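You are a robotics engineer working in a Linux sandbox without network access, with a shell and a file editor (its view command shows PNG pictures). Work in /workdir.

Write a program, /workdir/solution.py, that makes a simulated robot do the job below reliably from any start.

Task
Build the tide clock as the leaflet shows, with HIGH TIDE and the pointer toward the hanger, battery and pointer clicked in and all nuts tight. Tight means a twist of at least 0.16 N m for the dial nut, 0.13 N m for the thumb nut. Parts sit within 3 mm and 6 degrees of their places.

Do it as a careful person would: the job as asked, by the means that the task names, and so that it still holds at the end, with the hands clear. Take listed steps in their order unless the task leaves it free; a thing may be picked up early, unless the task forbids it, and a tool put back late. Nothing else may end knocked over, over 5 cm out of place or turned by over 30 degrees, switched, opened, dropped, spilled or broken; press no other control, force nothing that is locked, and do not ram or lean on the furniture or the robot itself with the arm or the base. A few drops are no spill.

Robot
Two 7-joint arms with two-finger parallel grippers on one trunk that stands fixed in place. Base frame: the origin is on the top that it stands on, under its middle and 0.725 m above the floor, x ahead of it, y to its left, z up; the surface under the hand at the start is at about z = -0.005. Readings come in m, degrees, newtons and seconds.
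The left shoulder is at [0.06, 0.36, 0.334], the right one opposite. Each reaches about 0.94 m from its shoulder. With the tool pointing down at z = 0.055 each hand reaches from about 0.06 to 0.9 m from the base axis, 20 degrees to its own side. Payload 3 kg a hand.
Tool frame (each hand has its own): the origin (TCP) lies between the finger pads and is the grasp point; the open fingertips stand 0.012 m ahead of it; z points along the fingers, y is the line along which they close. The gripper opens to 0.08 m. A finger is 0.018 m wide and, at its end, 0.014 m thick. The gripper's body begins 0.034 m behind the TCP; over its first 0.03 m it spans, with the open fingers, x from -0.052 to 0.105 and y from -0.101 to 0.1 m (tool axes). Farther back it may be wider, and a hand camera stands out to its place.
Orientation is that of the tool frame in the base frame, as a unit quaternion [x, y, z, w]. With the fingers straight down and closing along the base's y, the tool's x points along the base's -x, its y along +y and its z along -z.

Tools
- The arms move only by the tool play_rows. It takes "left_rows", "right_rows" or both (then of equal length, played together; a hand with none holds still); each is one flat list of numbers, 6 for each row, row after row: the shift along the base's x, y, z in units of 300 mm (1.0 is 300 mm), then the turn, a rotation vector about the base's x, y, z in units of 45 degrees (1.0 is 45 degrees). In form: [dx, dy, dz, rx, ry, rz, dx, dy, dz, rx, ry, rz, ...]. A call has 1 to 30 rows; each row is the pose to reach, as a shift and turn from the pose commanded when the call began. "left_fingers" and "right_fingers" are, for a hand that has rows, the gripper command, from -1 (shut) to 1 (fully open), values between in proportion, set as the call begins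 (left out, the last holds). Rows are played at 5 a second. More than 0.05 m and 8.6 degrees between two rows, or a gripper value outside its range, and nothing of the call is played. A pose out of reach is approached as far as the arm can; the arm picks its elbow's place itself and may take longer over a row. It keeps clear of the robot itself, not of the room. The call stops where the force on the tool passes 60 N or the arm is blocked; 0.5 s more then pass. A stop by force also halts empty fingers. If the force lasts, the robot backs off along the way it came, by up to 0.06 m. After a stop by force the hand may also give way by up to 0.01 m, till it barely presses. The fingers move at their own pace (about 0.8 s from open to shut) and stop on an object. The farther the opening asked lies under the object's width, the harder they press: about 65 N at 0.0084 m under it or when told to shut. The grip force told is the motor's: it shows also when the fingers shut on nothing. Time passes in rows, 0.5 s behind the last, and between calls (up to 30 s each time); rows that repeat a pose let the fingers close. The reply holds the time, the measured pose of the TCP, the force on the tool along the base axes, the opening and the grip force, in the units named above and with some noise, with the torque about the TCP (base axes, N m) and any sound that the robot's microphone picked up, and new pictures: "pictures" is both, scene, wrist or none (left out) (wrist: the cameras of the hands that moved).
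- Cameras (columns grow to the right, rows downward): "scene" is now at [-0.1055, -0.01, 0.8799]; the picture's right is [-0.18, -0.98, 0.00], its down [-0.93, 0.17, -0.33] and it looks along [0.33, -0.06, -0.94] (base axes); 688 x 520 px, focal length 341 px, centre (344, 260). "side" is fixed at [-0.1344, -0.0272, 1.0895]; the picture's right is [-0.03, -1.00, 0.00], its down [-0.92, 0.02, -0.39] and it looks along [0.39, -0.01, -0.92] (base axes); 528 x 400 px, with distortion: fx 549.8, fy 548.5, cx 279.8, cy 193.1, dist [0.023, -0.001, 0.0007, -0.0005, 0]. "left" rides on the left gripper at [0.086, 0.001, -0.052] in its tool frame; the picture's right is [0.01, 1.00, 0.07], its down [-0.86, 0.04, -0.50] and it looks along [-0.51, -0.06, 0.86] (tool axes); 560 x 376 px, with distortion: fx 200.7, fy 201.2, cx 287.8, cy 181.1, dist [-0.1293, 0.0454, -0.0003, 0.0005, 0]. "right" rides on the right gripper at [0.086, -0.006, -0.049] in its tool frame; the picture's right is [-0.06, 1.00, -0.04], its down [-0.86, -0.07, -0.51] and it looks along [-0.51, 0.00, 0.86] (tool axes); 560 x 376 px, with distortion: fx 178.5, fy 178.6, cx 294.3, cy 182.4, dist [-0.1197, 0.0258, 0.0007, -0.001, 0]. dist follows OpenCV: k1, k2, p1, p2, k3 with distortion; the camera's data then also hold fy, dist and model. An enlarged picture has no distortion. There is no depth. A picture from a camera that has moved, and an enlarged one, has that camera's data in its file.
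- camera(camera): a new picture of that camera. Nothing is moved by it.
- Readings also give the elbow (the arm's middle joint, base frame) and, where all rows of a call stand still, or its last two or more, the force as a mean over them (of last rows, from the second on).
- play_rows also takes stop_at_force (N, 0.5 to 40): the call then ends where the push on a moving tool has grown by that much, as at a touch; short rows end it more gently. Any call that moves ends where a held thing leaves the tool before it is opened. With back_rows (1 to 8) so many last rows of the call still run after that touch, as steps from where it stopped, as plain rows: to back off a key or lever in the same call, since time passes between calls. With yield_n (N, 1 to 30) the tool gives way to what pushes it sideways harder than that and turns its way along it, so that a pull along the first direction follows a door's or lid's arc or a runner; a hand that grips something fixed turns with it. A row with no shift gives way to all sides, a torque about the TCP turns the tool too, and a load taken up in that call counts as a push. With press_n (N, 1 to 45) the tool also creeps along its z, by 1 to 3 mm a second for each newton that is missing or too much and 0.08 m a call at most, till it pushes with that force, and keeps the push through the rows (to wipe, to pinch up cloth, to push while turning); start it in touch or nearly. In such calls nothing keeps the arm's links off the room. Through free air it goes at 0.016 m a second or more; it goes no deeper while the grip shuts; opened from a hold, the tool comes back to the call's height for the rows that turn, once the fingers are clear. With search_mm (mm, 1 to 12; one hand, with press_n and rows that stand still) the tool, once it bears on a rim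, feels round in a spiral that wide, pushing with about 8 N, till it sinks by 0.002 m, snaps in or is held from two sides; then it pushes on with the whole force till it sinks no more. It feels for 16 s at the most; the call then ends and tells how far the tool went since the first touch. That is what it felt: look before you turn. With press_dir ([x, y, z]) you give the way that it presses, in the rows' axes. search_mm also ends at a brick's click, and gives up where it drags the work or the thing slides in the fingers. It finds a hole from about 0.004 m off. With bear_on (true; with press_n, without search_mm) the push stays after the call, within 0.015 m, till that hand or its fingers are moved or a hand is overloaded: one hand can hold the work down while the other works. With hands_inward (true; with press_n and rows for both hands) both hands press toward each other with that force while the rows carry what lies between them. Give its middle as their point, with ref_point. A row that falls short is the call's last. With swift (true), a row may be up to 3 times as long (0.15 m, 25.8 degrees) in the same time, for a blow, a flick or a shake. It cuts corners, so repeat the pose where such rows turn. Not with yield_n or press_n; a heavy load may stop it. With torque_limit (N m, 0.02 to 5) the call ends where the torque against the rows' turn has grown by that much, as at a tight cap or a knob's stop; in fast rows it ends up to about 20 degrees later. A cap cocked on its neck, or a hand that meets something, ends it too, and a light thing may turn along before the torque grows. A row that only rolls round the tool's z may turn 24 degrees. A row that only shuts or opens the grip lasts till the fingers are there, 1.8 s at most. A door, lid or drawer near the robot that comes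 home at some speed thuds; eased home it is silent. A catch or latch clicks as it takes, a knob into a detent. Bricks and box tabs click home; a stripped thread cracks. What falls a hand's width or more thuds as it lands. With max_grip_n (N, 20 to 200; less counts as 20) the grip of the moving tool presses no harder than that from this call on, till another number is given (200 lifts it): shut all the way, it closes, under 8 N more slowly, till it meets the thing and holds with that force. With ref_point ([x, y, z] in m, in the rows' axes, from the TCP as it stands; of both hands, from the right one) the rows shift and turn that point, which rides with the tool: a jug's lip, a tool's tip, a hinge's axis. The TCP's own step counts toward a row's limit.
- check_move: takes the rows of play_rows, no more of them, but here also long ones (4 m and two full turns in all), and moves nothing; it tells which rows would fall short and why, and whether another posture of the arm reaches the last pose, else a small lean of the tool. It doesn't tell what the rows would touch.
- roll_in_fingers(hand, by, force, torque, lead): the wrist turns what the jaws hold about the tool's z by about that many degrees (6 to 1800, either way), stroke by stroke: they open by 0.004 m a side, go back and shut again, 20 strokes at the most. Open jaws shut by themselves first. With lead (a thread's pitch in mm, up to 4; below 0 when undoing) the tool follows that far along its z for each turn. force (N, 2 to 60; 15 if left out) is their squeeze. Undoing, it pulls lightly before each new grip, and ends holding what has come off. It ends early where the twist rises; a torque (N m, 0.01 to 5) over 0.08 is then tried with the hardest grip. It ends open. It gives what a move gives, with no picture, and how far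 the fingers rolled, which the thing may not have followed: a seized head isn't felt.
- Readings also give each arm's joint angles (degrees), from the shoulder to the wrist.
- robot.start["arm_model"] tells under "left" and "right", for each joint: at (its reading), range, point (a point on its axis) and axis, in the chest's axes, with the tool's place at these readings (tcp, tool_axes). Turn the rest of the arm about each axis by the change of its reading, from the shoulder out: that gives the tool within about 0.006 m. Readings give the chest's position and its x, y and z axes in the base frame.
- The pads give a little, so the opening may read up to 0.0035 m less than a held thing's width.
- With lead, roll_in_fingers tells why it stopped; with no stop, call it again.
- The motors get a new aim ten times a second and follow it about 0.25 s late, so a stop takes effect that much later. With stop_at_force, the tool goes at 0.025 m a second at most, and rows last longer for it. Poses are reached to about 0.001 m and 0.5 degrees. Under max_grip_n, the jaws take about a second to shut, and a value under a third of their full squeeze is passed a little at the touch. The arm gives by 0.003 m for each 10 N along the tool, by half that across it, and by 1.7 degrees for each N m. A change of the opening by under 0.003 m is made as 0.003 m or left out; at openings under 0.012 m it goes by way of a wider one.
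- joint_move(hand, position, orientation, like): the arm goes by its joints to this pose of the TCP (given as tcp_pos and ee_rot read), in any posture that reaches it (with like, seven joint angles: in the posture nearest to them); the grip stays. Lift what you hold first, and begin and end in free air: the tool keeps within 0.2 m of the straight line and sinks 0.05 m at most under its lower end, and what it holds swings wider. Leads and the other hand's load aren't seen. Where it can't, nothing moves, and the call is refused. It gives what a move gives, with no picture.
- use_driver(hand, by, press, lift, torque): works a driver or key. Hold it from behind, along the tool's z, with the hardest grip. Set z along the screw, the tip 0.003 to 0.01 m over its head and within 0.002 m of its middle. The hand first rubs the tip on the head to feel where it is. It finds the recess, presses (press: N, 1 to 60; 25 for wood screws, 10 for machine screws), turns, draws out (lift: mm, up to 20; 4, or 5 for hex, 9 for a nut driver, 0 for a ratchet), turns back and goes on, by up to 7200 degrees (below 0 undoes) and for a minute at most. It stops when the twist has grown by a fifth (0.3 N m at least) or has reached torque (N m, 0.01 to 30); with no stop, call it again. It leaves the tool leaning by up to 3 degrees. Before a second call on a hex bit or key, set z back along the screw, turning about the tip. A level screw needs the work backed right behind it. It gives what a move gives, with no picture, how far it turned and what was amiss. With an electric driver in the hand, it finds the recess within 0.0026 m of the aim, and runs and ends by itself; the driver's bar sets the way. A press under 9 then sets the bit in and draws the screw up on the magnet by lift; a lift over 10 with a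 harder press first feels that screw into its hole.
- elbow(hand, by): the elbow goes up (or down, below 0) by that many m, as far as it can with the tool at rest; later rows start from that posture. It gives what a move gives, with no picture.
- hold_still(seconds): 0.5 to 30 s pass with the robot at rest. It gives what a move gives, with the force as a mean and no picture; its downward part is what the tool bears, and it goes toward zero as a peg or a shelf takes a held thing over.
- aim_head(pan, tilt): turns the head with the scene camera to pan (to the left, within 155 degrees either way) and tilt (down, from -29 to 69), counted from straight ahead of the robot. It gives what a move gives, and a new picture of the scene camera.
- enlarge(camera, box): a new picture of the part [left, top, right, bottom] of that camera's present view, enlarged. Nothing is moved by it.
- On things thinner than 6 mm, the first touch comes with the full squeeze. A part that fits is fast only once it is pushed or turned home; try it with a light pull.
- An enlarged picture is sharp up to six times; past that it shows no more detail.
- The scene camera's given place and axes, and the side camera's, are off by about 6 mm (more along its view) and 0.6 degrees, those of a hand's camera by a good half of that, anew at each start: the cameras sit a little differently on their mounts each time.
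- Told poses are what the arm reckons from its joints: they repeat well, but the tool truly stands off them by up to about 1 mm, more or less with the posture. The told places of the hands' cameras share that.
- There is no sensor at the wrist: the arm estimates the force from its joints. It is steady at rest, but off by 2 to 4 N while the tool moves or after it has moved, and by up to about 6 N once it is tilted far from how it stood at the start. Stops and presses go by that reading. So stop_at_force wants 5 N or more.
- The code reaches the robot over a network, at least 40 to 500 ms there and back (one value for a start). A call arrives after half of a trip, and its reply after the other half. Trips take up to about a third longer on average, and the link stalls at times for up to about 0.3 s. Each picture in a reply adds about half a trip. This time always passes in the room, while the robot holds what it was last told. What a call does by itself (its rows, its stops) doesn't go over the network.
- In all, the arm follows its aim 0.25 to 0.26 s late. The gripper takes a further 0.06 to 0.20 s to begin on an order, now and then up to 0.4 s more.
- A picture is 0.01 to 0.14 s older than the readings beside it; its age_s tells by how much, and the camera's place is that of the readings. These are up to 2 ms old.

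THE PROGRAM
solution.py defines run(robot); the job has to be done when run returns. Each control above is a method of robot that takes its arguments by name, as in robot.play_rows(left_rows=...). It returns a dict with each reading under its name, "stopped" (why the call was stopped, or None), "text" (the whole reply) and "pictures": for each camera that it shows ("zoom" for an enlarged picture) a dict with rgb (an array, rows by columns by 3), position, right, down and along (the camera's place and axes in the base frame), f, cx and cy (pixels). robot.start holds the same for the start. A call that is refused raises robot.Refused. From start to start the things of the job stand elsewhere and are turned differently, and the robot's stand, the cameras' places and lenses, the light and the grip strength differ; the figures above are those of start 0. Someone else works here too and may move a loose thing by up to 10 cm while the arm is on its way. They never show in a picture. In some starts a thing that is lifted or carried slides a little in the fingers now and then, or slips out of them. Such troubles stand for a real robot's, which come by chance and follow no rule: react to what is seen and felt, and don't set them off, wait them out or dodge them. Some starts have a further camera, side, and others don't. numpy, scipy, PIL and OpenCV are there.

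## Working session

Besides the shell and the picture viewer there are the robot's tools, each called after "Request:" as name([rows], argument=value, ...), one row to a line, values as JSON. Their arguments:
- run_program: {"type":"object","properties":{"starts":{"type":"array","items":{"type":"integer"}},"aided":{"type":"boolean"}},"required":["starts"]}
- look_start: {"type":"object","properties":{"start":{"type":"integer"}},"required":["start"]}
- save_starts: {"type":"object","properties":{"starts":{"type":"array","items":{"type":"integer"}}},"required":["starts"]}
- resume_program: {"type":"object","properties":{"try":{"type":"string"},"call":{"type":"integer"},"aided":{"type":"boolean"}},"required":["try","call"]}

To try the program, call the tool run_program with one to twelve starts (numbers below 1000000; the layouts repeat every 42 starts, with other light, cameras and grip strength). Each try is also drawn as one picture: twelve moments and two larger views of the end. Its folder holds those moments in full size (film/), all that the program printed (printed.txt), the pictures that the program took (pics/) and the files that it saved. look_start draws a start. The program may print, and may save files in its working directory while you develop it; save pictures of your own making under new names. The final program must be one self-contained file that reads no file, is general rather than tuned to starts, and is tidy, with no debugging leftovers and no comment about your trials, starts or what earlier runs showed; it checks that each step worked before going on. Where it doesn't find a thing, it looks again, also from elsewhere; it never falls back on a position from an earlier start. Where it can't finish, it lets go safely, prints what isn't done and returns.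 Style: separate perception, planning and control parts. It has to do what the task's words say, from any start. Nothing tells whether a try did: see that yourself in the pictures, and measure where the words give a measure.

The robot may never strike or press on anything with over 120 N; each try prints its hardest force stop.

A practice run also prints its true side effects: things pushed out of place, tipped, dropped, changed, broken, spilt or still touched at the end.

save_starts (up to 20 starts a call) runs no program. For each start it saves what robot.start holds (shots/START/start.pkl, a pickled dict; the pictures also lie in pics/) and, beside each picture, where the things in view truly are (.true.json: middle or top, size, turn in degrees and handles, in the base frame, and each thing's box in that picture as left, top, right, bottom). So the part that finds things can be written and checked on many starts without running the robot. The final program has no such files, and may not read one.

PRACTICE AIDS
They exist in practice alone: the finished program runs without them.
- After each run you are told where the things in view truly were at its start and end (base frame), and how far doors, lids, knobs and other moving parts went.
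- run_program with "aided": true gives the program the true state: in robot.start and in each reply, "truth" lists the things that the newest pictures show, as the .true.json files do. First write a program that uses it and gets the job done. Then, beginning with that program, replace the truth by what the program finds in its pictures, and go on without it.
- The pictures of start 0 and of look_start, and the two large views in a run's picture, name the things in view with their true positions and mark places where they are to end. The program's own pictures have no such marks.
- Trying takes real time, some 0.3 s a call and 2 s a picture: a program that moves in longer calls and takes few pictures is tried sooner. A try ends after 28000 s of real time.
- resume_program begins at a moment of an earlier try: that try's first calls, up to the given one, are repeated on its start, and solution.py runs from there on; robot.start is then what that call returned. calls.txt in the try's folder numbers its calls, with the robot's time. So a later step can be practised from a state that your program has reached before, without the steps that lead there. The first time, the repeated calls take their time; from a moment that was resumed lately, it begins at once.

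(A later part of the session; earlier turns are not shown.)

```bash
cd /workdir && cat src/g_room.py src/h_plan.py
```

```text
# ======================================================================================
# Planning: room to move
# ======================================================================================

UPPER_ARM, FOREARM, WRIST_OFFSET, HAND_LENGTH = 0.327, 0.393, 0.088, 0.207
MIDDLE_TWIST = {"left": 135.0, "right": 225.0}
TWIST_RANGE = 156.0
FINGERTIP = 0.012
ROW_SHIFT, ROW_TURN = 0.044, 7.5


def skin(shape, spacing):
    """Points in metres all over the boxes of a shape."""
    points = []
    for low, high in shape.boxes:
        grid = lattice(*(np.linspace(a, b, math.ceil((b - a) / spacing) + 1) for a, b in zip(low, high)))
        points.append(grid[((grid == low) | (grid == high)).any(axis=1)])
    return np.vstack(points) * MM


PALM_SKIN = skin(PALM, 16)


@lru_cache(maxsize=None)
def finger_skin(opening):
    return skin(draw_fingers(opening), 7)


def lean_and_yaw(R):
    """Splits a tool orientation into its lean from straight down (a rotation vector) and its yaw."""
    lean = unit(np.cross(-UP, R[:, 2])) * math.degrees(math.acos(np.clip(-R[2, 2], -1, 1)))
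    return lean, bearing(turn(-lean) @ R[:, 0])


class Posture:
    """Roughly how an arm stands, elbow up, with its tool at a pose."""

    def __init__(self, hand, pose):
        self.shoulder = SHOULDERS[hand]
        self.pose = pose
        flange = pose.apply((0, 0, -HAND_LENGTH))
        self.swing = bearing(flange - self.shoulder)
        self.lean, yaw = lean_and_yaw(pose.R)
        self.twist = wrap(yaw - self.swing - MIDDLE_TWIST[hand])
        self.yaw = self.swing + MIDDLE_TWIST[hand] + self.twist
        self.wrist = flange - WRIST_OFFSET * unit(np.cross(pose.R[:, 2], heading(self.swing + 90)))
        self.stretch = np.linalg.norm(self.wrist - self.shoulder)

    @property
    def possible(self):
        return 0.176 < self.stretch < 0.716 and abs(self.twist) < TWIST_RANGE

    @property
    def strain(self):
        """0 for an easy posture, about 1 for each joint that nears its limit."""
        return (max(0.0, 0.25 - self.stretch) / 0.04 + max(0.0, self.stretch - 0.62) / 0.08
                + max(0.0, abs(self.twist) - 125) / 30)

    def links(self):
        """Centres and radii of balls that cover the arm behind the gripper."""
        way = unit(self.wrist - self.shoulder)
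        along = np.clip((UPPER_ARM ** 2 - FOREARM ** 2 + self.stretch ** 2) / (2 * self.stretch), -UPPER_ARM, UPPER_ARM)
        elbow = (self.shoulder + way * along
                 + np.cross(way, heading(self.swing + 90)) * math.sqrt(UPPER_ARM ** 2 - along ** 2))
        centres = [*self.pose.apply(lattice(0, 0, (-0.13, -0.19, -0.25))), self.wrist, (self.wrist + elbow) / 2, elbow]
        return np.array(centres), vec(0.07, 0.055, 0.055, 0.1, 0.09, 0.1)

    def polar(self):
        offset = self.pose.p - self.shoulder
        return vec(math.hypot(*offset[:2]), bearing(offset), self.pose.p[2], self.yaw, *self.lean[:2])


def from_polar(hand, polar):
    radius, swing, z, yaw, *lean = polar
    return Pose(SHOULDERS[hand] + radius * heading(swing), turn((*lean, 0)) @ pointing_down(yaw)).at_height(z)


def straight(start, end, shift=ROW_SHIFT):
    """Rows from one pose to another in a straight line."""
    count = math.ceil(max(np.linalg.norm(end.p - start.p) / shift,
                          np.linalg.norm(turn_between(start.R, end.R)) / ROW_TURN, 0.5))
    return [start.toward(end, (k + 1) / count) for k in range(count)]


def sweep(hand, corners):
    """Rows along a line of polar coordinates about the arm's own foot, which keeps the wrist in its range."""
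    rows = []
    for a, b in zip(corners, corners[1:]):
        step = b - a
        length = math.hypot(step[0], max(a[0], b[0]) * math.radians(step[1]), step[2])
        count = math.ceil(max(length / ROW_SHIFT, (abs(step[3]) + 1.5 * np.linalg.norm(step[4:])) / ROW_TURN))
        rows += [from_polar(hand, a + step * (k + 1) / count) for k in range(count)]
    return rows


@dataclass
class Bulk:
    """What moves with a hand: its fingers at an opening, and a held body, placed in the tool frame."""
    opening: float
    load: Body = None

    @cached_property
    def fingers(self):
        return finger_skin(round(self.opening / MM))

    @cached_property
    def points(self):
        return np.vstack([self.fingers, self.load.edges]) if self.load else self.fingers


class Room:
    """What is known to stand where."""

    def __init__(self, table):
        self.table = table
        self.walls = Body(draw_walls(table.depth / MM, table.width / MM), table.pose)
        self.size = 1.0
        self.leaflet = None
        self.clock = None
        self.loose = []
        self.fitted = {}

    @property
    def level(self):
        return self.table.pose.p[2]

    @property
    def things(self):
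        return [*filter(None, [self.clock]), *self.loose]

    @property
    def fixtures(self):
        return [TRUNK, *filter(None, [self.leaflet])]

    def height(self, drawn):
        """The height in the room of a height in the case's drawing."""
        return self.level + drawn * self.size * MM

    def correct(self, offset, size):
        """Shifts and scales all that is known, once a hand has measured the case more exactly."""
        self.size = size
        self.table.pose = self.table.pose.shifted(offset)
        self.walls, self.leaflet = (body.at(body.pose.shifted(offset)) for body in (self.walls, self.leaflet))
        for thing in self.things:
            thing.body = Body(thing.body.shape, thing.body.pose.shifted(offset), size)

    def seated(self, seat):
        """The body of a part where it sits, or where it is to sit."""
        play = self.fitted[SEATS[0]][0] * (1, 1, 0) if seat.on_shaft else 0
        place, yaw = self.fitted.get(seat, (vec(*seat.place) + play, 0))
        clock = self.clock.body
        return Body(seat.kind.shape, Pose.upright(clock.to_room(place), clock.pose.yaw + yaw), self.size)

    def gap(self, seat):
        """How far a part in the clock still stands above its seat."""
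        return (self.fitted[seat][0][2] - seat.place[2]) * self.size * MM

    def clock_without(self, left_out=None):
        """The case with the parts in it as one body."""
        shape = Shape().join(CASE.shape)
        shape.paints = CASE.shape.paints
        for seat, (place, yaw) in self.fitted.items():
            if seat is not left_out:
                shape.join(seat.kind.shape, place, yaw)
        return Body(shape, self.clock.body.pose, self.size)

    def build_in(self, seat, body):
        """Notes that a part sits in the clock as this body, or with None that it does not."""
        self.fitted.pop(seat, None)
        if body:
            yaw = wrap(body.pose.yaw - self.clock.body.pose.yaw, seat.kind.symmetry) if seat.kind.symmetry else 0.0
            self.fitted[seat] = (self.clock.body.to_drawing(body.pose.p), yaw)
        self.clock.body = self.clock_without()
        self.clock.kind = replace(CASE, shape=self.clock.body.shape)

    def clearance(self, hand, poses, bulk, handled=None):
        """The least gap between the arm and the room at any of some tool poses; the fingers may touch one thing."""
        tips = np.vstack([pose.apply(bulk.points) for pose in poses])
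        palm = np.vstack([pose.apply(PALM_SKIN) for pose in poses])
        whole = np.vstack([tips, palm])
        centres, radii = map(np.concatenate, zip(*(Posture(hand, pose).links() for pose in poses)))
        gaps = [palm[:, 2].min() - self.level - 0.004, POST.distance(whole).min() - 0.002,
                (POST.distance(centres, 0.15) - radii).min() + 0.02]
        for side, body in COLUMNS.items():
            gaps.append(body.distance(whole).min() / 2)
            if side != hand:
                gaps.append((body.distance(centres, 0.15) - radii).min() / 2 + 0.003)
        for body in filter(None, (self.walls, self.leaflet)):
            gaps += [body.distance(whole).min() - 0.014, (body.distance(centres, 0.15) - radii).min()]
        gaps += [thing.body.distance(palm if thing is handled else whole).min() for thing in self.things]
        return min(gaps)

    def travel_height(self, pose, bulk):
        """The TCP height at which the hand and its load pass over everything that lies on the table."""
        hanging = pose.p[2] - pose.apply(np.vstack([bulk.points, PALM_SKIN]))[:, 2].min()
        return self.height(CASE.shape.height) + 0.014 + hanging

    def routes(self, hand, start, end, bulk):
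        """Ways from one pose to another that keep clear of the room, the shorter ones first."""
        a, b = Posture(hand, start).polar(), Posture(hand, end).polar()
        lowest = max(self.travel_height(start, bulk), self.travel_height(end, bulk))
        ends = [pose.at_height(max(pose.p[2], lowest)) for pose in (start, end)]
        needed = min(0.012, self.clearance(hand, ends, bulk)) - 0.002
        for extra in (0.0, 0.07, 0.15, 0.25):
            up, down = a.copy(), b.copy()
            up[2], down[2] = max(a[2], lowest + extra), max(b[2], lowest + extra)
            front = Posture(hand, Pose(vec(0.3, SHOULDERS[hand][1] / 6, 0), start.R)).polar()
            detours = [[], [np.r_[up[:2], down[2:]]], [np.r_[down[:2], up[2:]]],
                       [np.r_[down[0], up[1], down[2:]]], [np.r_[up[0], down[1], up[2:]]],
                       [np.r_[front[:2], up[2:]], np.r_[front[:2], down[2:]]]]
            for detour in detours:
                rows = sweep(hand, [a, up, *detour, down, b]) or [end]
                if self.clearance(hand, [*ends, *(row for row in rows if row.p[2] > lowest - 1e-5)], bulk) >= needed:
                    yield rows

    def parking_places(self, hand):
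        """Poses high over an arm's own side of the table, the ones furthest out of the way first."""
        inward = -np.sign(SHOULDERS[hand][1])
        places = [from_polar(hand, (radius, swing, 0.53, swing + 180, 0, 0))
                  for swing in inward * np.arange(0, 70, 10) for radius in (0.34, 0.40, 0.46)]
        return sorted(places, key=lambda place: -min(self.clearance(hand, [place], Bulk(0.08)), 0.02))


# ======================================================================================
# Planning: looks, grips and strokes
# ======================================================================================

FETCH_PITCHES = (0, 20, 35, 48, -20, -30)
SLACK_TO_TAKE, SLACK_TO_LEAVE = 9 * MM, 4 * MM


def tool_pose(body, grip):
    """The tool's pose for a grip; a pitched hand holds with the lower corners of its pads."""
    R = body.pose.R @ pointing_down(grip.yaw, grip.pitch)
    pad = vec(-5.5 * np.sign(grip.pitch), 0, 9) * MM
    above_tips = (3 * abs(R[2, 2]) + 3.5 * abs(R[2, 0])) * MM
    return Pose(body.to_room(grip.spot) + UP * above_tips - R @ pad, R)


def column(room, pose, bulk):
    """Poses from one near the table straight up to the height of travel."""
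    top = max(room.travel_height(pose, bulk) - pose.p[2], 0.0)
    return [pose.raised(height) for height in (0, min(top, 0.012), min(top, 0.03), top)]


def effort(room, hand, poses, bulk, handled=None, roomy=0.006):
    """How awkward some tool poses are for an arm: 0 if easy and roomy, endless if they cannot be had."""
    postures = [Posture(hand, pose) for pose in poses]
    if not all(posture.possible for posture in postures):
        return math.inf
    gap = room.clearance(hand, poses, bulk, handled)
    return max(posture.strain for posture in postures) + 2 * max(0.0, 1 - gap / roomy) if gap > 0 else math.inf


@dataclass
class Move:
    """A thing is to be taken with a grip and set down as the body goal, in the clock or else on the table."""
    hand: str
    grip: Grip
    goal: Body
    into_clock: bool
    cost: float

    @property
    def key(self):
        return self.hand, self.grip.spot[:2], self.grip.yaw, self.grip.pitch, self.into_clock

    @property
    def width(self):
        return self.grip.width * self.goal.size * MM


def raised_over_rest(room, thing, grips):
    """Grips with the fingertips above the rails if the thing lies in the rest, and else at their usual height."""
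    if REST_FLOOR not in thing.kind.heights:
        return grips
    in_rest = thing.body.pose.p[2] > room.height(REST_FLOOR / 2)
    tips = REST_TOP - REST_FLOOR + 0.7 if in_rest else thing.kind.grips[0].spot[2]
    return [replace(grip, spot=(*grip.spot[:2], tips)) for grip in grips]


def grip_effort(room, hand, body, grip, slack, handled, roomy):
    bulk = Bulk(grip.width * body.size * MM + slack)
    return effort(room, hand, column(room, tool_pose(body, grip), bulk), bulk, handled, roomy)


def moves_into_clock(room, thing, seat, body=None):
    """Ways to put a thing straight into its seat, from where it lies or from where body lies."""
    goal = room.seated(seat)
    goal = goal.at(goal.pose.at_height(room.height(seat.landing)))
    period = thing.kind.symmetry or 15
    goals = [goal.nudged(vec(0, 0, 0, 0, 0, angle, 0)) for angle in range(0, 360, period)]
    grips = raised_over_rest(room, thing, thing.kind.grips) if body is None else thing.kind.grips
    body, known, moves = body or thing.body, {}, []
    for hand, grip in itertools.product(HANDS, grips):
        taking = grip.cost + grip_effort(room, hand, body, grip, SLACK_TO_TAKE, thing, 0.008)
        if taking == math.inf:
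            continue
        options, twist = [], Posture(hand, tool_pose(body, grip)).twist
        for target in goals:
            pose = tool_pose(target, grip)
            key = (hand, *pose.p.round(3), round(pose.yaw))
            if key not in known:
                known[key] = grip_effort(room, hand, target, grip, SLACK_TO_LEAVE, thing, 0.004), Posture(hand, pose).twist
            leaving, end_twist = known[key]
            options.append(Move(hand, grip, target, True, taking + leaving + abs(end_twist - twist) / 900))
        moves.append(min(options, key=lambda move: move.cost))
    return [move for move in moves if move.cost < math.inf]


def free_places(room, hand, thing):
    """Places on the table with room for a thing and the fingers round it, the best for an arm first."""
    places = room.table.places(0.02)
    places = places[room.table.covers(places, thing.body.radius + 0.03) & (places[:, 0] > 0.14)]
    bodies = room.fixtures + [other.body for other in room.things if other is not thing]
    gaps = np.min([body.distance(places + UP * 0.002, 0.3) for body in bodies], axis=0) - thing.body.radius
    stretch = {side: np.abs(np.linalg.norm((places - SHOULDERS[side])[:, :2], axis=1) - 0.5) for side in HANDS}
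    merit = np.minimum(gaps, 0.05) - np.maximum(stretch[hand] - 0.14, 0) - 0.05 * sum(stretch.values())
    merit[gaps < 0.008] = -np.inf
    while merit.max() > -np.inf:
        best = places[merit.argmax()]
        merit[np.linalg.norm(places - best, axis=1) < 0.06] = -np.inf
        yield best


def resting_places(room, hand, thing, grip):
    """Bodies as which a thing held with a grip can be set on the table, the best first."""
    for place in itertools.islice(free_places(room, hand, thing), 6):
        easy = bearing(place - SHOULDERS[hand]) + 180 - grip.yaw
        for angle in (0, 40, -40, 80, -80, 120, -120, 180):
            body = thing.body.at(Pose.upright(place, easy + angle))
            if grip_effort(room, hand, body, grip, SLACK_TO_TAKE, thing, 0.012) < 1.0:
                yield body


def moves_to_table(room, thing, seat):
    """Ways to fetch a thing out of an awkward place to one from which it can be put into its seat."""
    grips = raised_over_rest(room, thing, thing.kind.spare_grips or thing.kind.grips)
    holds = []
    for hand, grip, pitch in itertools.product(HANDS, grips, FETCH_PITCHES):
        grip = replace(grip, pitch=pitch)
        cost = abs(pitch) / 40 + grip_effort(room, hand, thing.body, grip, SLACK_TO_TAKE, thing, 0.008)
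        if cost < math.inf:
            holds.append((cost, hand, grip))
    for cost, hand, grip in sorted(holds, key=lambda hold: hold[0]):
        for body in itertools.islice(resting_places(room, hand, thing, grip), 12):
            if moves_into_clock(room, thing, seat, body):
                yield Move(hand, grip, body, False, cost)
                break


def viewpoints(room, hand, camera, body, like, bulk, distance, slant):
    """Tool poses from which a hand's camera sees a whole body, best at a slant from above and turned like a given one."""
    centre = (body.edges.min(axis=0) + body.edges.max(axis=0)) / 2
    radius = np.linalg.norm(body.edges - centre, axis=1).max() + 0.012
    distance = distance or max(0.14, 1.8 * radius)
    spare = max(0.0, camera.half_angle - math.degrees(math.atan2(radius, distance)))
    wanted, options = Posture(hand, like), []
    for angle, pitch, further in itertools.product(range(-180, 180, 30), (0, 20, 35, 48, -20), (1.0, 1.4)):
        R = pointing_down(wanted.yaw + angle, pitch)
        for aside in {float(np.clip(30 - pitch - slant, -spare, spare)), 0.0}:
            sight = R @ turn((0, aside, 0)) @ camera.mount.R[:, 2]
            eye = centre - sight * distance * further
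            pose = Pose(eye - R @ camera.mount.p, R)
            posture = Posture(hand, pose)
            cost = (abs(math.degrees(math.acos(-sight[2])) - slant) / 40 + abs(posture.twist - wanted.twist) / 120
                    + 2 * (further - 1) + np.linalg.norm(posture.lean - wanted.lean) / 25 + posture.strain)
            line = np.linspace(centre + UP * 0.01, eye, 16)
            if posture.possible and all(fixture.distance(line).min() > 0 for fixture in room.fixtures):
                options.append((cost, pose))
    for _, pose in sorted(options, key=lambda option: option[0]):
        if pose.p[2] > room.level + 0.04 and room.clearance(hand, column(room, pose, bulk), bulk) > 0.012:
            yield pose


def poses_to_press(room, hand, point, yaws):
    """Tool poses that put the shut fingertips on a point of the clock, the best first."""
    poses = [Pose(point + UP * FINGERTIP, pointing_down(yaw)) for yaw in yaws]
    costs = [effort(room, hand, column(room, pose, Bulk(0)), Bulk(0), room.clock) + k / 50 for k, pose in enumerate(poses)]
    return [poses[k] for k in np.argsort(costs) if costs[k] < math.inf]


def stroke_range(room, hand, point, opening):
    """The widest run of tool yaws, as its lowest and highest, through which a hand can roll about a point."""
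    middle = bearing(point - SHOULDERS[hand]) + MIDDLE_TWIST[hand]
    yaws = middle + np.arange(-150, 151, 7.5)

    def clear(yaw):
        pose = Pose(point, pointing_down(yaw))
        return Posture(hand, pose).possible and room.clearance(hand, [pose], Bulk(opening), room.clock) > 0.002

    runs = [list(run) for free, run in itertools.groupby(yaws, clear) if free]
    run = max(runs, key=len, default=[middle])
    return run[0], run[-1]
```

```bash
cd /workdir && cat dev/hooks.py dev/x_log.py dev/x_once.py dev/x_exp1.py build.py lg dev/tr.py dev/ed.py; ls; ls dev; ls runs 2>/dev/null | tail -20
```

```text
import sys,time,pickle,traceback,os,numpy as np,cv2
SKIP=('left_','right_','chest','head','clock','left joints','right joints')
def go(G,robot,main,stop_on_setback=False):
    log=open('log.txt','w',buffering=1); t0=time.time(); N=[0]; TR={}; depth=[0]; clock=[0]; out=sys.stdout
    def L(*a): print('%3d %4.0f'%(N[0],clock[0]),*a,file=log)
    G['L']=L; G['TR']=TR; G['N']=N
    def P(*a): L('PRINT',*a); print('[%d]'%N[0],*a,file=out)
    G['print']=P
    f3=lambda v,k=1000:'['+' '.join('%.1f'%(x*k) for x in v)+']'
    class Proxy:
        start=robot.start; Refused=robot.Refused
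        def __reduce__(s): return (int,())
        def __getattr__(s,name):
            def call(**kw):
                N[0]+=1
                try: o=getattr(robot,name)(**kw)
                except robot.Refused as e: L('  . REFUSED',name,e); raise
                clock[0]=o.get('clock',clock[0])
                if o.get('truth') is not None: TR[N[0]]=o['truth']
                h=kw.get('hand') or next((h for h in('left','right') if h+'_rows' in kw),None)
                ex=' | '.join(l for l in o['text'].split('\n') if not l.startswith(SKIP)).replace("the force on the tool changed by as much as was asked; the commanded pose now lies on the row's line, as far along as the tool got",'FORCE')
                if name=='check_move': L('  . check',h,'ok' if 'every row' in ex else ex[:260])
                elif h: L('  .',name[:5],h[0],len(kw.get(h+'_rows',()))//6,f3(o[h+'_tcp_pos']),'F',f3(o[h+'_ft_force'],1),'Tz',o[h+'_ft_torque'][2],'w%.1f'%(o[h+'_grip_width']*1e3),'q',np.round(o[h+'_joint angles']).astype(int).tolist(),ex[:200])
                else: L('  .',name,kw.get('camera',''))
                return o
            return call
    fits=[]; _fit=G['fit']
    def fit(body,views,free,screens=(),**k):
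        F=_fit(body,views,free,screens,**k); fits.append((F,views,list(screens),body)); return F
    G['fit']=fit
    _look=G['Camera'].look
    def look(s,*a,**k): v=_look(s,*a,**k); v.n=N[0]; return v
    G['Camera'].look=look
    OFF={'case':('wooden clock case',-21),'movement':('clock movement',4),'dial':('tide dial',0),'ring':('porthole ring',0),'battery':('clock battery',0),'dial nut':('dial nut',0),'pointer':('clock pointer',-17),'thumb nut':('thumb nut',0)}
    def kindname(b): return next((k.name for k in G['KINDS'] if k.shape is b.shape),'leaflet' if b.shape is G['LEAFLET'] else 'case')
    def err(b,n=None):
        name=kindname(b)
        if name not in OFF or not TR: return ''
        T=[t for k in ([n] if n in TR else sorted(TR)[-5:]) for t in TR[k] if t['name']==OFF[name][0]]
        if not T: return 'no-truth'
        d=lambda t:b.pose.p-np.array([*(np.array(t['centre'])+G['heading'](t['yaw']+90)*OFF[name][1]*b.size*.001)[:2],t['centre'][2]-.007*b.size if name=='battery' else t['foot_top_z'][0]])
        t=min(T,key=lambda t:np.linalg.norm(d(t))); sym=0 if 'nut' in name else 180 if name=='ring' else 360
        return 'ERR'+f3(d(t))+(' y%.1f'%G['wrap'](b.pose.yaw-t['yaw'],sym) if sym else '')+(' truetilt%d'%t['tilt'] if t['tilt'] else '')
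    G['err']=err
    def show(b): return '%s %s yaw%.1f'%(kindname(b),f3(b.pose.p),b.pose.yaw)+(' tilt%.1f'%b.pose.tilt if b.pose.tilt>0.01 else '')
    def save(tag,F):
        os.makedirs('ov',exist_ok=True); ims={}
        for f,views,screens,_ in F:
            for v in views:
                im=ims.setdefault(getattr(v,'n',0),cv2.resize(v.rgb,None,fx=1.5,fy=1.5,interpolation=cv2.INTER_CUBIC))
                t=G['Trace'](f.body,v,screens)
                if len(t.index):
                    for p,q in zip(t.pixels,t.nearest_edges(.0003)[1]):
                        c=((p+0.5)*1.5-0.5)*16; cv2.circle(im,(int(c[0]),int(c[1])),18,(0,255,0) if q>0.4 else (255,0,255),-1,cv2.LINE_AA,4)
        for n,im in ims.items(): cv2.imwrite('ov_%03d_%s.jpg'%(n,tag),im[...,::-1],[1,88])
    def hook(owner,name,mode):
        f=owner[name] if isinstance(owner,dict) else getattr(owner,name)
        def w(*a,**k):
            i=len(fits)
            if mode=='step': L('>>',name,*[getattr(x,'name',None) or getattr(getattr(x,'kind',None),'name','') for x in a[1:]],'real%.0f'%(time.time()-t0))
            if name=='fit_part':
                B=a[0]; G['BUILDER']=B
                class Pk(pickle.Pickler):
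                    def persistent_id(s,o): return ids.get(id(o))
                ids={id(o):k for k,o in consts().items()}; Pk(open('state_%d.pkl'%N[0],'wb')).dump((B,a[1]))
            r=None
            try: r=f(*a,**k); return r
            finally:
                F=fits[i:]
                if mode=='fits':
                    for x,v,_,b0 in F: L(' ',name,show(x.body),'d',f3(x.body.pose.p-b0.pose.p),'sc%.2f n%d'%(x.score(),len(x.trust)),err(x.body,v[-1].n))
                    save(name,F)
                if name=='find_again':
                    th=a[2]; L(' ',name,r,show(th.body),'sc%.2f'%th.score,err(th.body,a[3].n)); save(name,[x for x in F if x[0].body is th.body] or F[-1:])
                if name=='gather':
                    for th in a[0].room.things: L('  seen',show(th.body),'sc%.2f'%th.score,err(th.body))
                if name=='calibrate':
                    L('  calib',a[1].hand,f3(a[1].camera.error[:3]),np.round(a[1].camera.error[3:],2),'size%.4f level%.1f'%(a[0].room.size,a[0].room.level*1e3),['%.2f'%x[0].score() for x in F[-8:]],err(a[0].room.clock.body)); save(name,[x for x in F if len(x[1])>2][-1:])
                if name=='choose' and r: m=r[0]; L('  move',m.hand,'clock' if m.into_clock else 'table',np.round(m.grip.spot,1),m.grip.yaw,'pitch',m.grip.pitch,'cost%.2f'%m.cost)
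                if name in('gauge_nut','watch_turning','tighten','push_home'): L('  =',name,r if r is None or isinstance(r,(bool,np.bool_)) else '%.2f'%(r*(1e3 if name=='gauge_nut' else 1)))
                if name=='lower_into' and a[1].load: L('  landed at %.2f'%a[0].room.clock.body.to_drawing(a[1].carried.pose.p)[2],'off',f3(a[1].carried.pose.p-a[0].room.seated(a[2]).pose.p))
                if name=='fit_part': del fits[:]
        if isinstance(owner,dict): owner[name]=w
        else: setattr(owner,name,w)
    proxy=Proxy()
    def consts():
        C={'robot':proxy}
        for k,o in G.items():
            if isinstance(o,type) and o.__module__==G['Pose'].__module__: C[k]=o
        for k in (G['CASE'],*G['KINDS']): C['kind '+k.name]=k; C['shape '+k.name]=k.shape
        for s in G['SEATS']: C['seat '+s.name]=s
        return C
    def restore(path):
        C=consts()
        class U(pickle.Unpickler):
            def persistent_load(s,k): return C[k]
        N[0]=int(path.split('_')[-1][:-4]); return U(open(path,'rb')).load()
    G['restore']=restore
    for n in('track_clock','line_up','inspect','watch_turning','gauge_nut'): hook(G['Lookout'],n,'fits')
    hook(G,'triangulate','fits')
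    for n in('find_again','gather'): hook(G['Lookout'],n,'')
    for n in('survey','search_table','calibrate','study'): hook(G['Lookout'],n,'step')
    for n in('fit_part','choose','take','set_down','bring_over','lower_into','press_in','push_home','screw_down','tighten','free_hands'):
        if hasattr(G['Builder'],n): hook(G['Builder'],n,'step')
    try: main(proxy)
    except Exception: P(traceback.format_exc()[-900:])
    L('END real%.0f'%(time.time()-t0)); pickle.dump(TR,open('truth.pkl','wb'))
_run=run
def run(robot):
    import sys; sys.path.insert(0,'/workdir/dev')
    import hooks
    hooks.go(globals(),robot,_run)
TRIES_PER_STEP=3
def run(robot):
    import sys; sys.path.insert(0,'/workdir/dev')
    import hooks
    def main(robot):
        B,seat=restore('/workdir/runs/028_start2/state_448.pkl'); arm=B.arms['right']; arm.read(robot.start)
        arm.aim=Pose(arm.pose.p,pointing_down(arm.pose.yaw)); out=open('exp.txt','w',buffering=1)
        last={}; _read=Arm.read
        def read(s,r): last.update(r); _read(s,r)
        Arm.read=read
        def say(tag):
            T=last['truth']; c=[t for t in T if 'case' in t['name']][0]; n=min([t for t in T if 'thumb' in t['name']],key=lambda t:flat_distance(t['centre'],arm.pose.p))
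            e=turn_between(arm.aim.R,arm.pose.R)
            out.write('%-9s dp %s de %s F %s T %s w%.1f case %d rel %d q7 %s\n'%(tag,np.round((arm.pose.p-arm.aim.p)*1e3,1),np.round(e,2),last['right_ft_force'],last['right_ft_torque'],arm.opening*1e3,c['yaw'],wrap(n['yaw']-c['yaw']),last['right_joint angles'][6])+'')
        def hold(s): arm.read(robot.hold_still(seconds=s)); say('hold')
        arm.roll(270,first=[np.zeros(3)]*2,opening=0.028); say('back'); hold(1); hold(2)
        for k in range(4): arm.roll(-0.5); say('air.5')
        z=arm.aim.p[2]
        for P,n in ((40,11),(50,2),(25,1)):
            arm.set_fingers(0); say('shut'); arm.bear_down(P); say('press%d'%P)
            for k in range(n): arm.roll(-15); say('step')
            hold(1); hold(2)
            arm.ease_off(); say('ease'); arm.set_fingers(0.028); say('open'); hold(1)
            arm.set_fingers(0); say('shut'); arm.bear_down(P); say('press'); hold(1)
            for k in range(5): arm.roll(-0.5); say('micro')
            hold(2)
            for k in range(5): arm.roll(0.5); say('unmicro')
            arm.ease_off(); say('ease'); arm.set_fingers(0.028); say('open')
        arm.set_fingers(0); arm.bear_down(50); say('press')
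        for k in range(5): arm.roll(10); say('undo')
        arm.ease_off(); arm.set_fingers(0.028); arm.rise(0.05)
    hooks.go(globals(),robot,main)
import glob,sys
s=''.join(open(f).read() for f in sorted(glob.glob('/workdir/src/*.py')))
for f in sys.argv[1:]: s+=open(f).read()
open('/workdir/solution.py','w').write(s.rstrip()+'\n'); compile(s,'solution.py','exec')
#!/bin/bash
f=$(ls -d /workdir/runs/$1*/ | head -1)log.txt
awk -v a=${2:-0} -v b=${3:-99999} '$1>=a && $1<=b' $f | if [ -z "$4" ]; then grep -v '   \. \|inspect case'; else sed 's/ q \[[^]]*\]//'; fi | cut -c1-${W:-170}
import sys,pickle,glob
TR=pickle.load(open(glob.glob('/workdir/runs/%s*/truth.pkl'%sys.argv[1])[0],'rb'))
a,b=int(sys.argv[2]),int(sys.argv[3]); names=sys.argv[4:]
for n in sorted(TR):
    if a<=n<=b:
        s=' | '.join('%s %s z%s y%s t%s'%(t['name'][-9:],[round(x*1e3) for x in t['centre'][:2]],[round(x*1e3) for x in t['foot_top_z']],t['yaw'],t['tilt']) for t in TR[n] if any(k in t['name'] for k in names))
        if s: print(n,s)
def sub(p,a,b):
    p='/workdir/src/'+p if '/' not in p else p
    s=open(p).read(); assert s.count(a)==1,(p,s.count(a),a); open(p,'w').write(s.replace(a,b))
def between(p,a,b,new):
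    p='/workdir/src/'+p if '/' not in p else p
    s=open(p).read(); i=s.index(a); j=s.index(b,i+1) if b else len(s); open(p,'w').write(s[:i]+new+s[j:])
build.py
dev
lg
mont.py
pics
runs
shots
solution.py
src
start0
tools_list.py
__pycache__
base.py
e.py
ed.py
hooks.py
lib.py
meas.py
scales.npy
st.py
t1.py
t10.py
t11.py
t12.py
t13.py
t14.py
t2.py
t3.py
t4.py
t5.py
t6.py
t7.py
t8.py
t9.py
tp.py
tr.py
x_elbow.py
x_exp1.py
x_log.py
x_once.py
x_probe.py
x_survey.py
022_start32
022_start5
023_start7
024_start2
025_start11
025_start12
025_start2
025_start3
026_start11
026_start2
026_start3
027_start11
027_start12
027_start2
027_start3
028_start11
028_start12
028_start2
028_start3
029_start2
```

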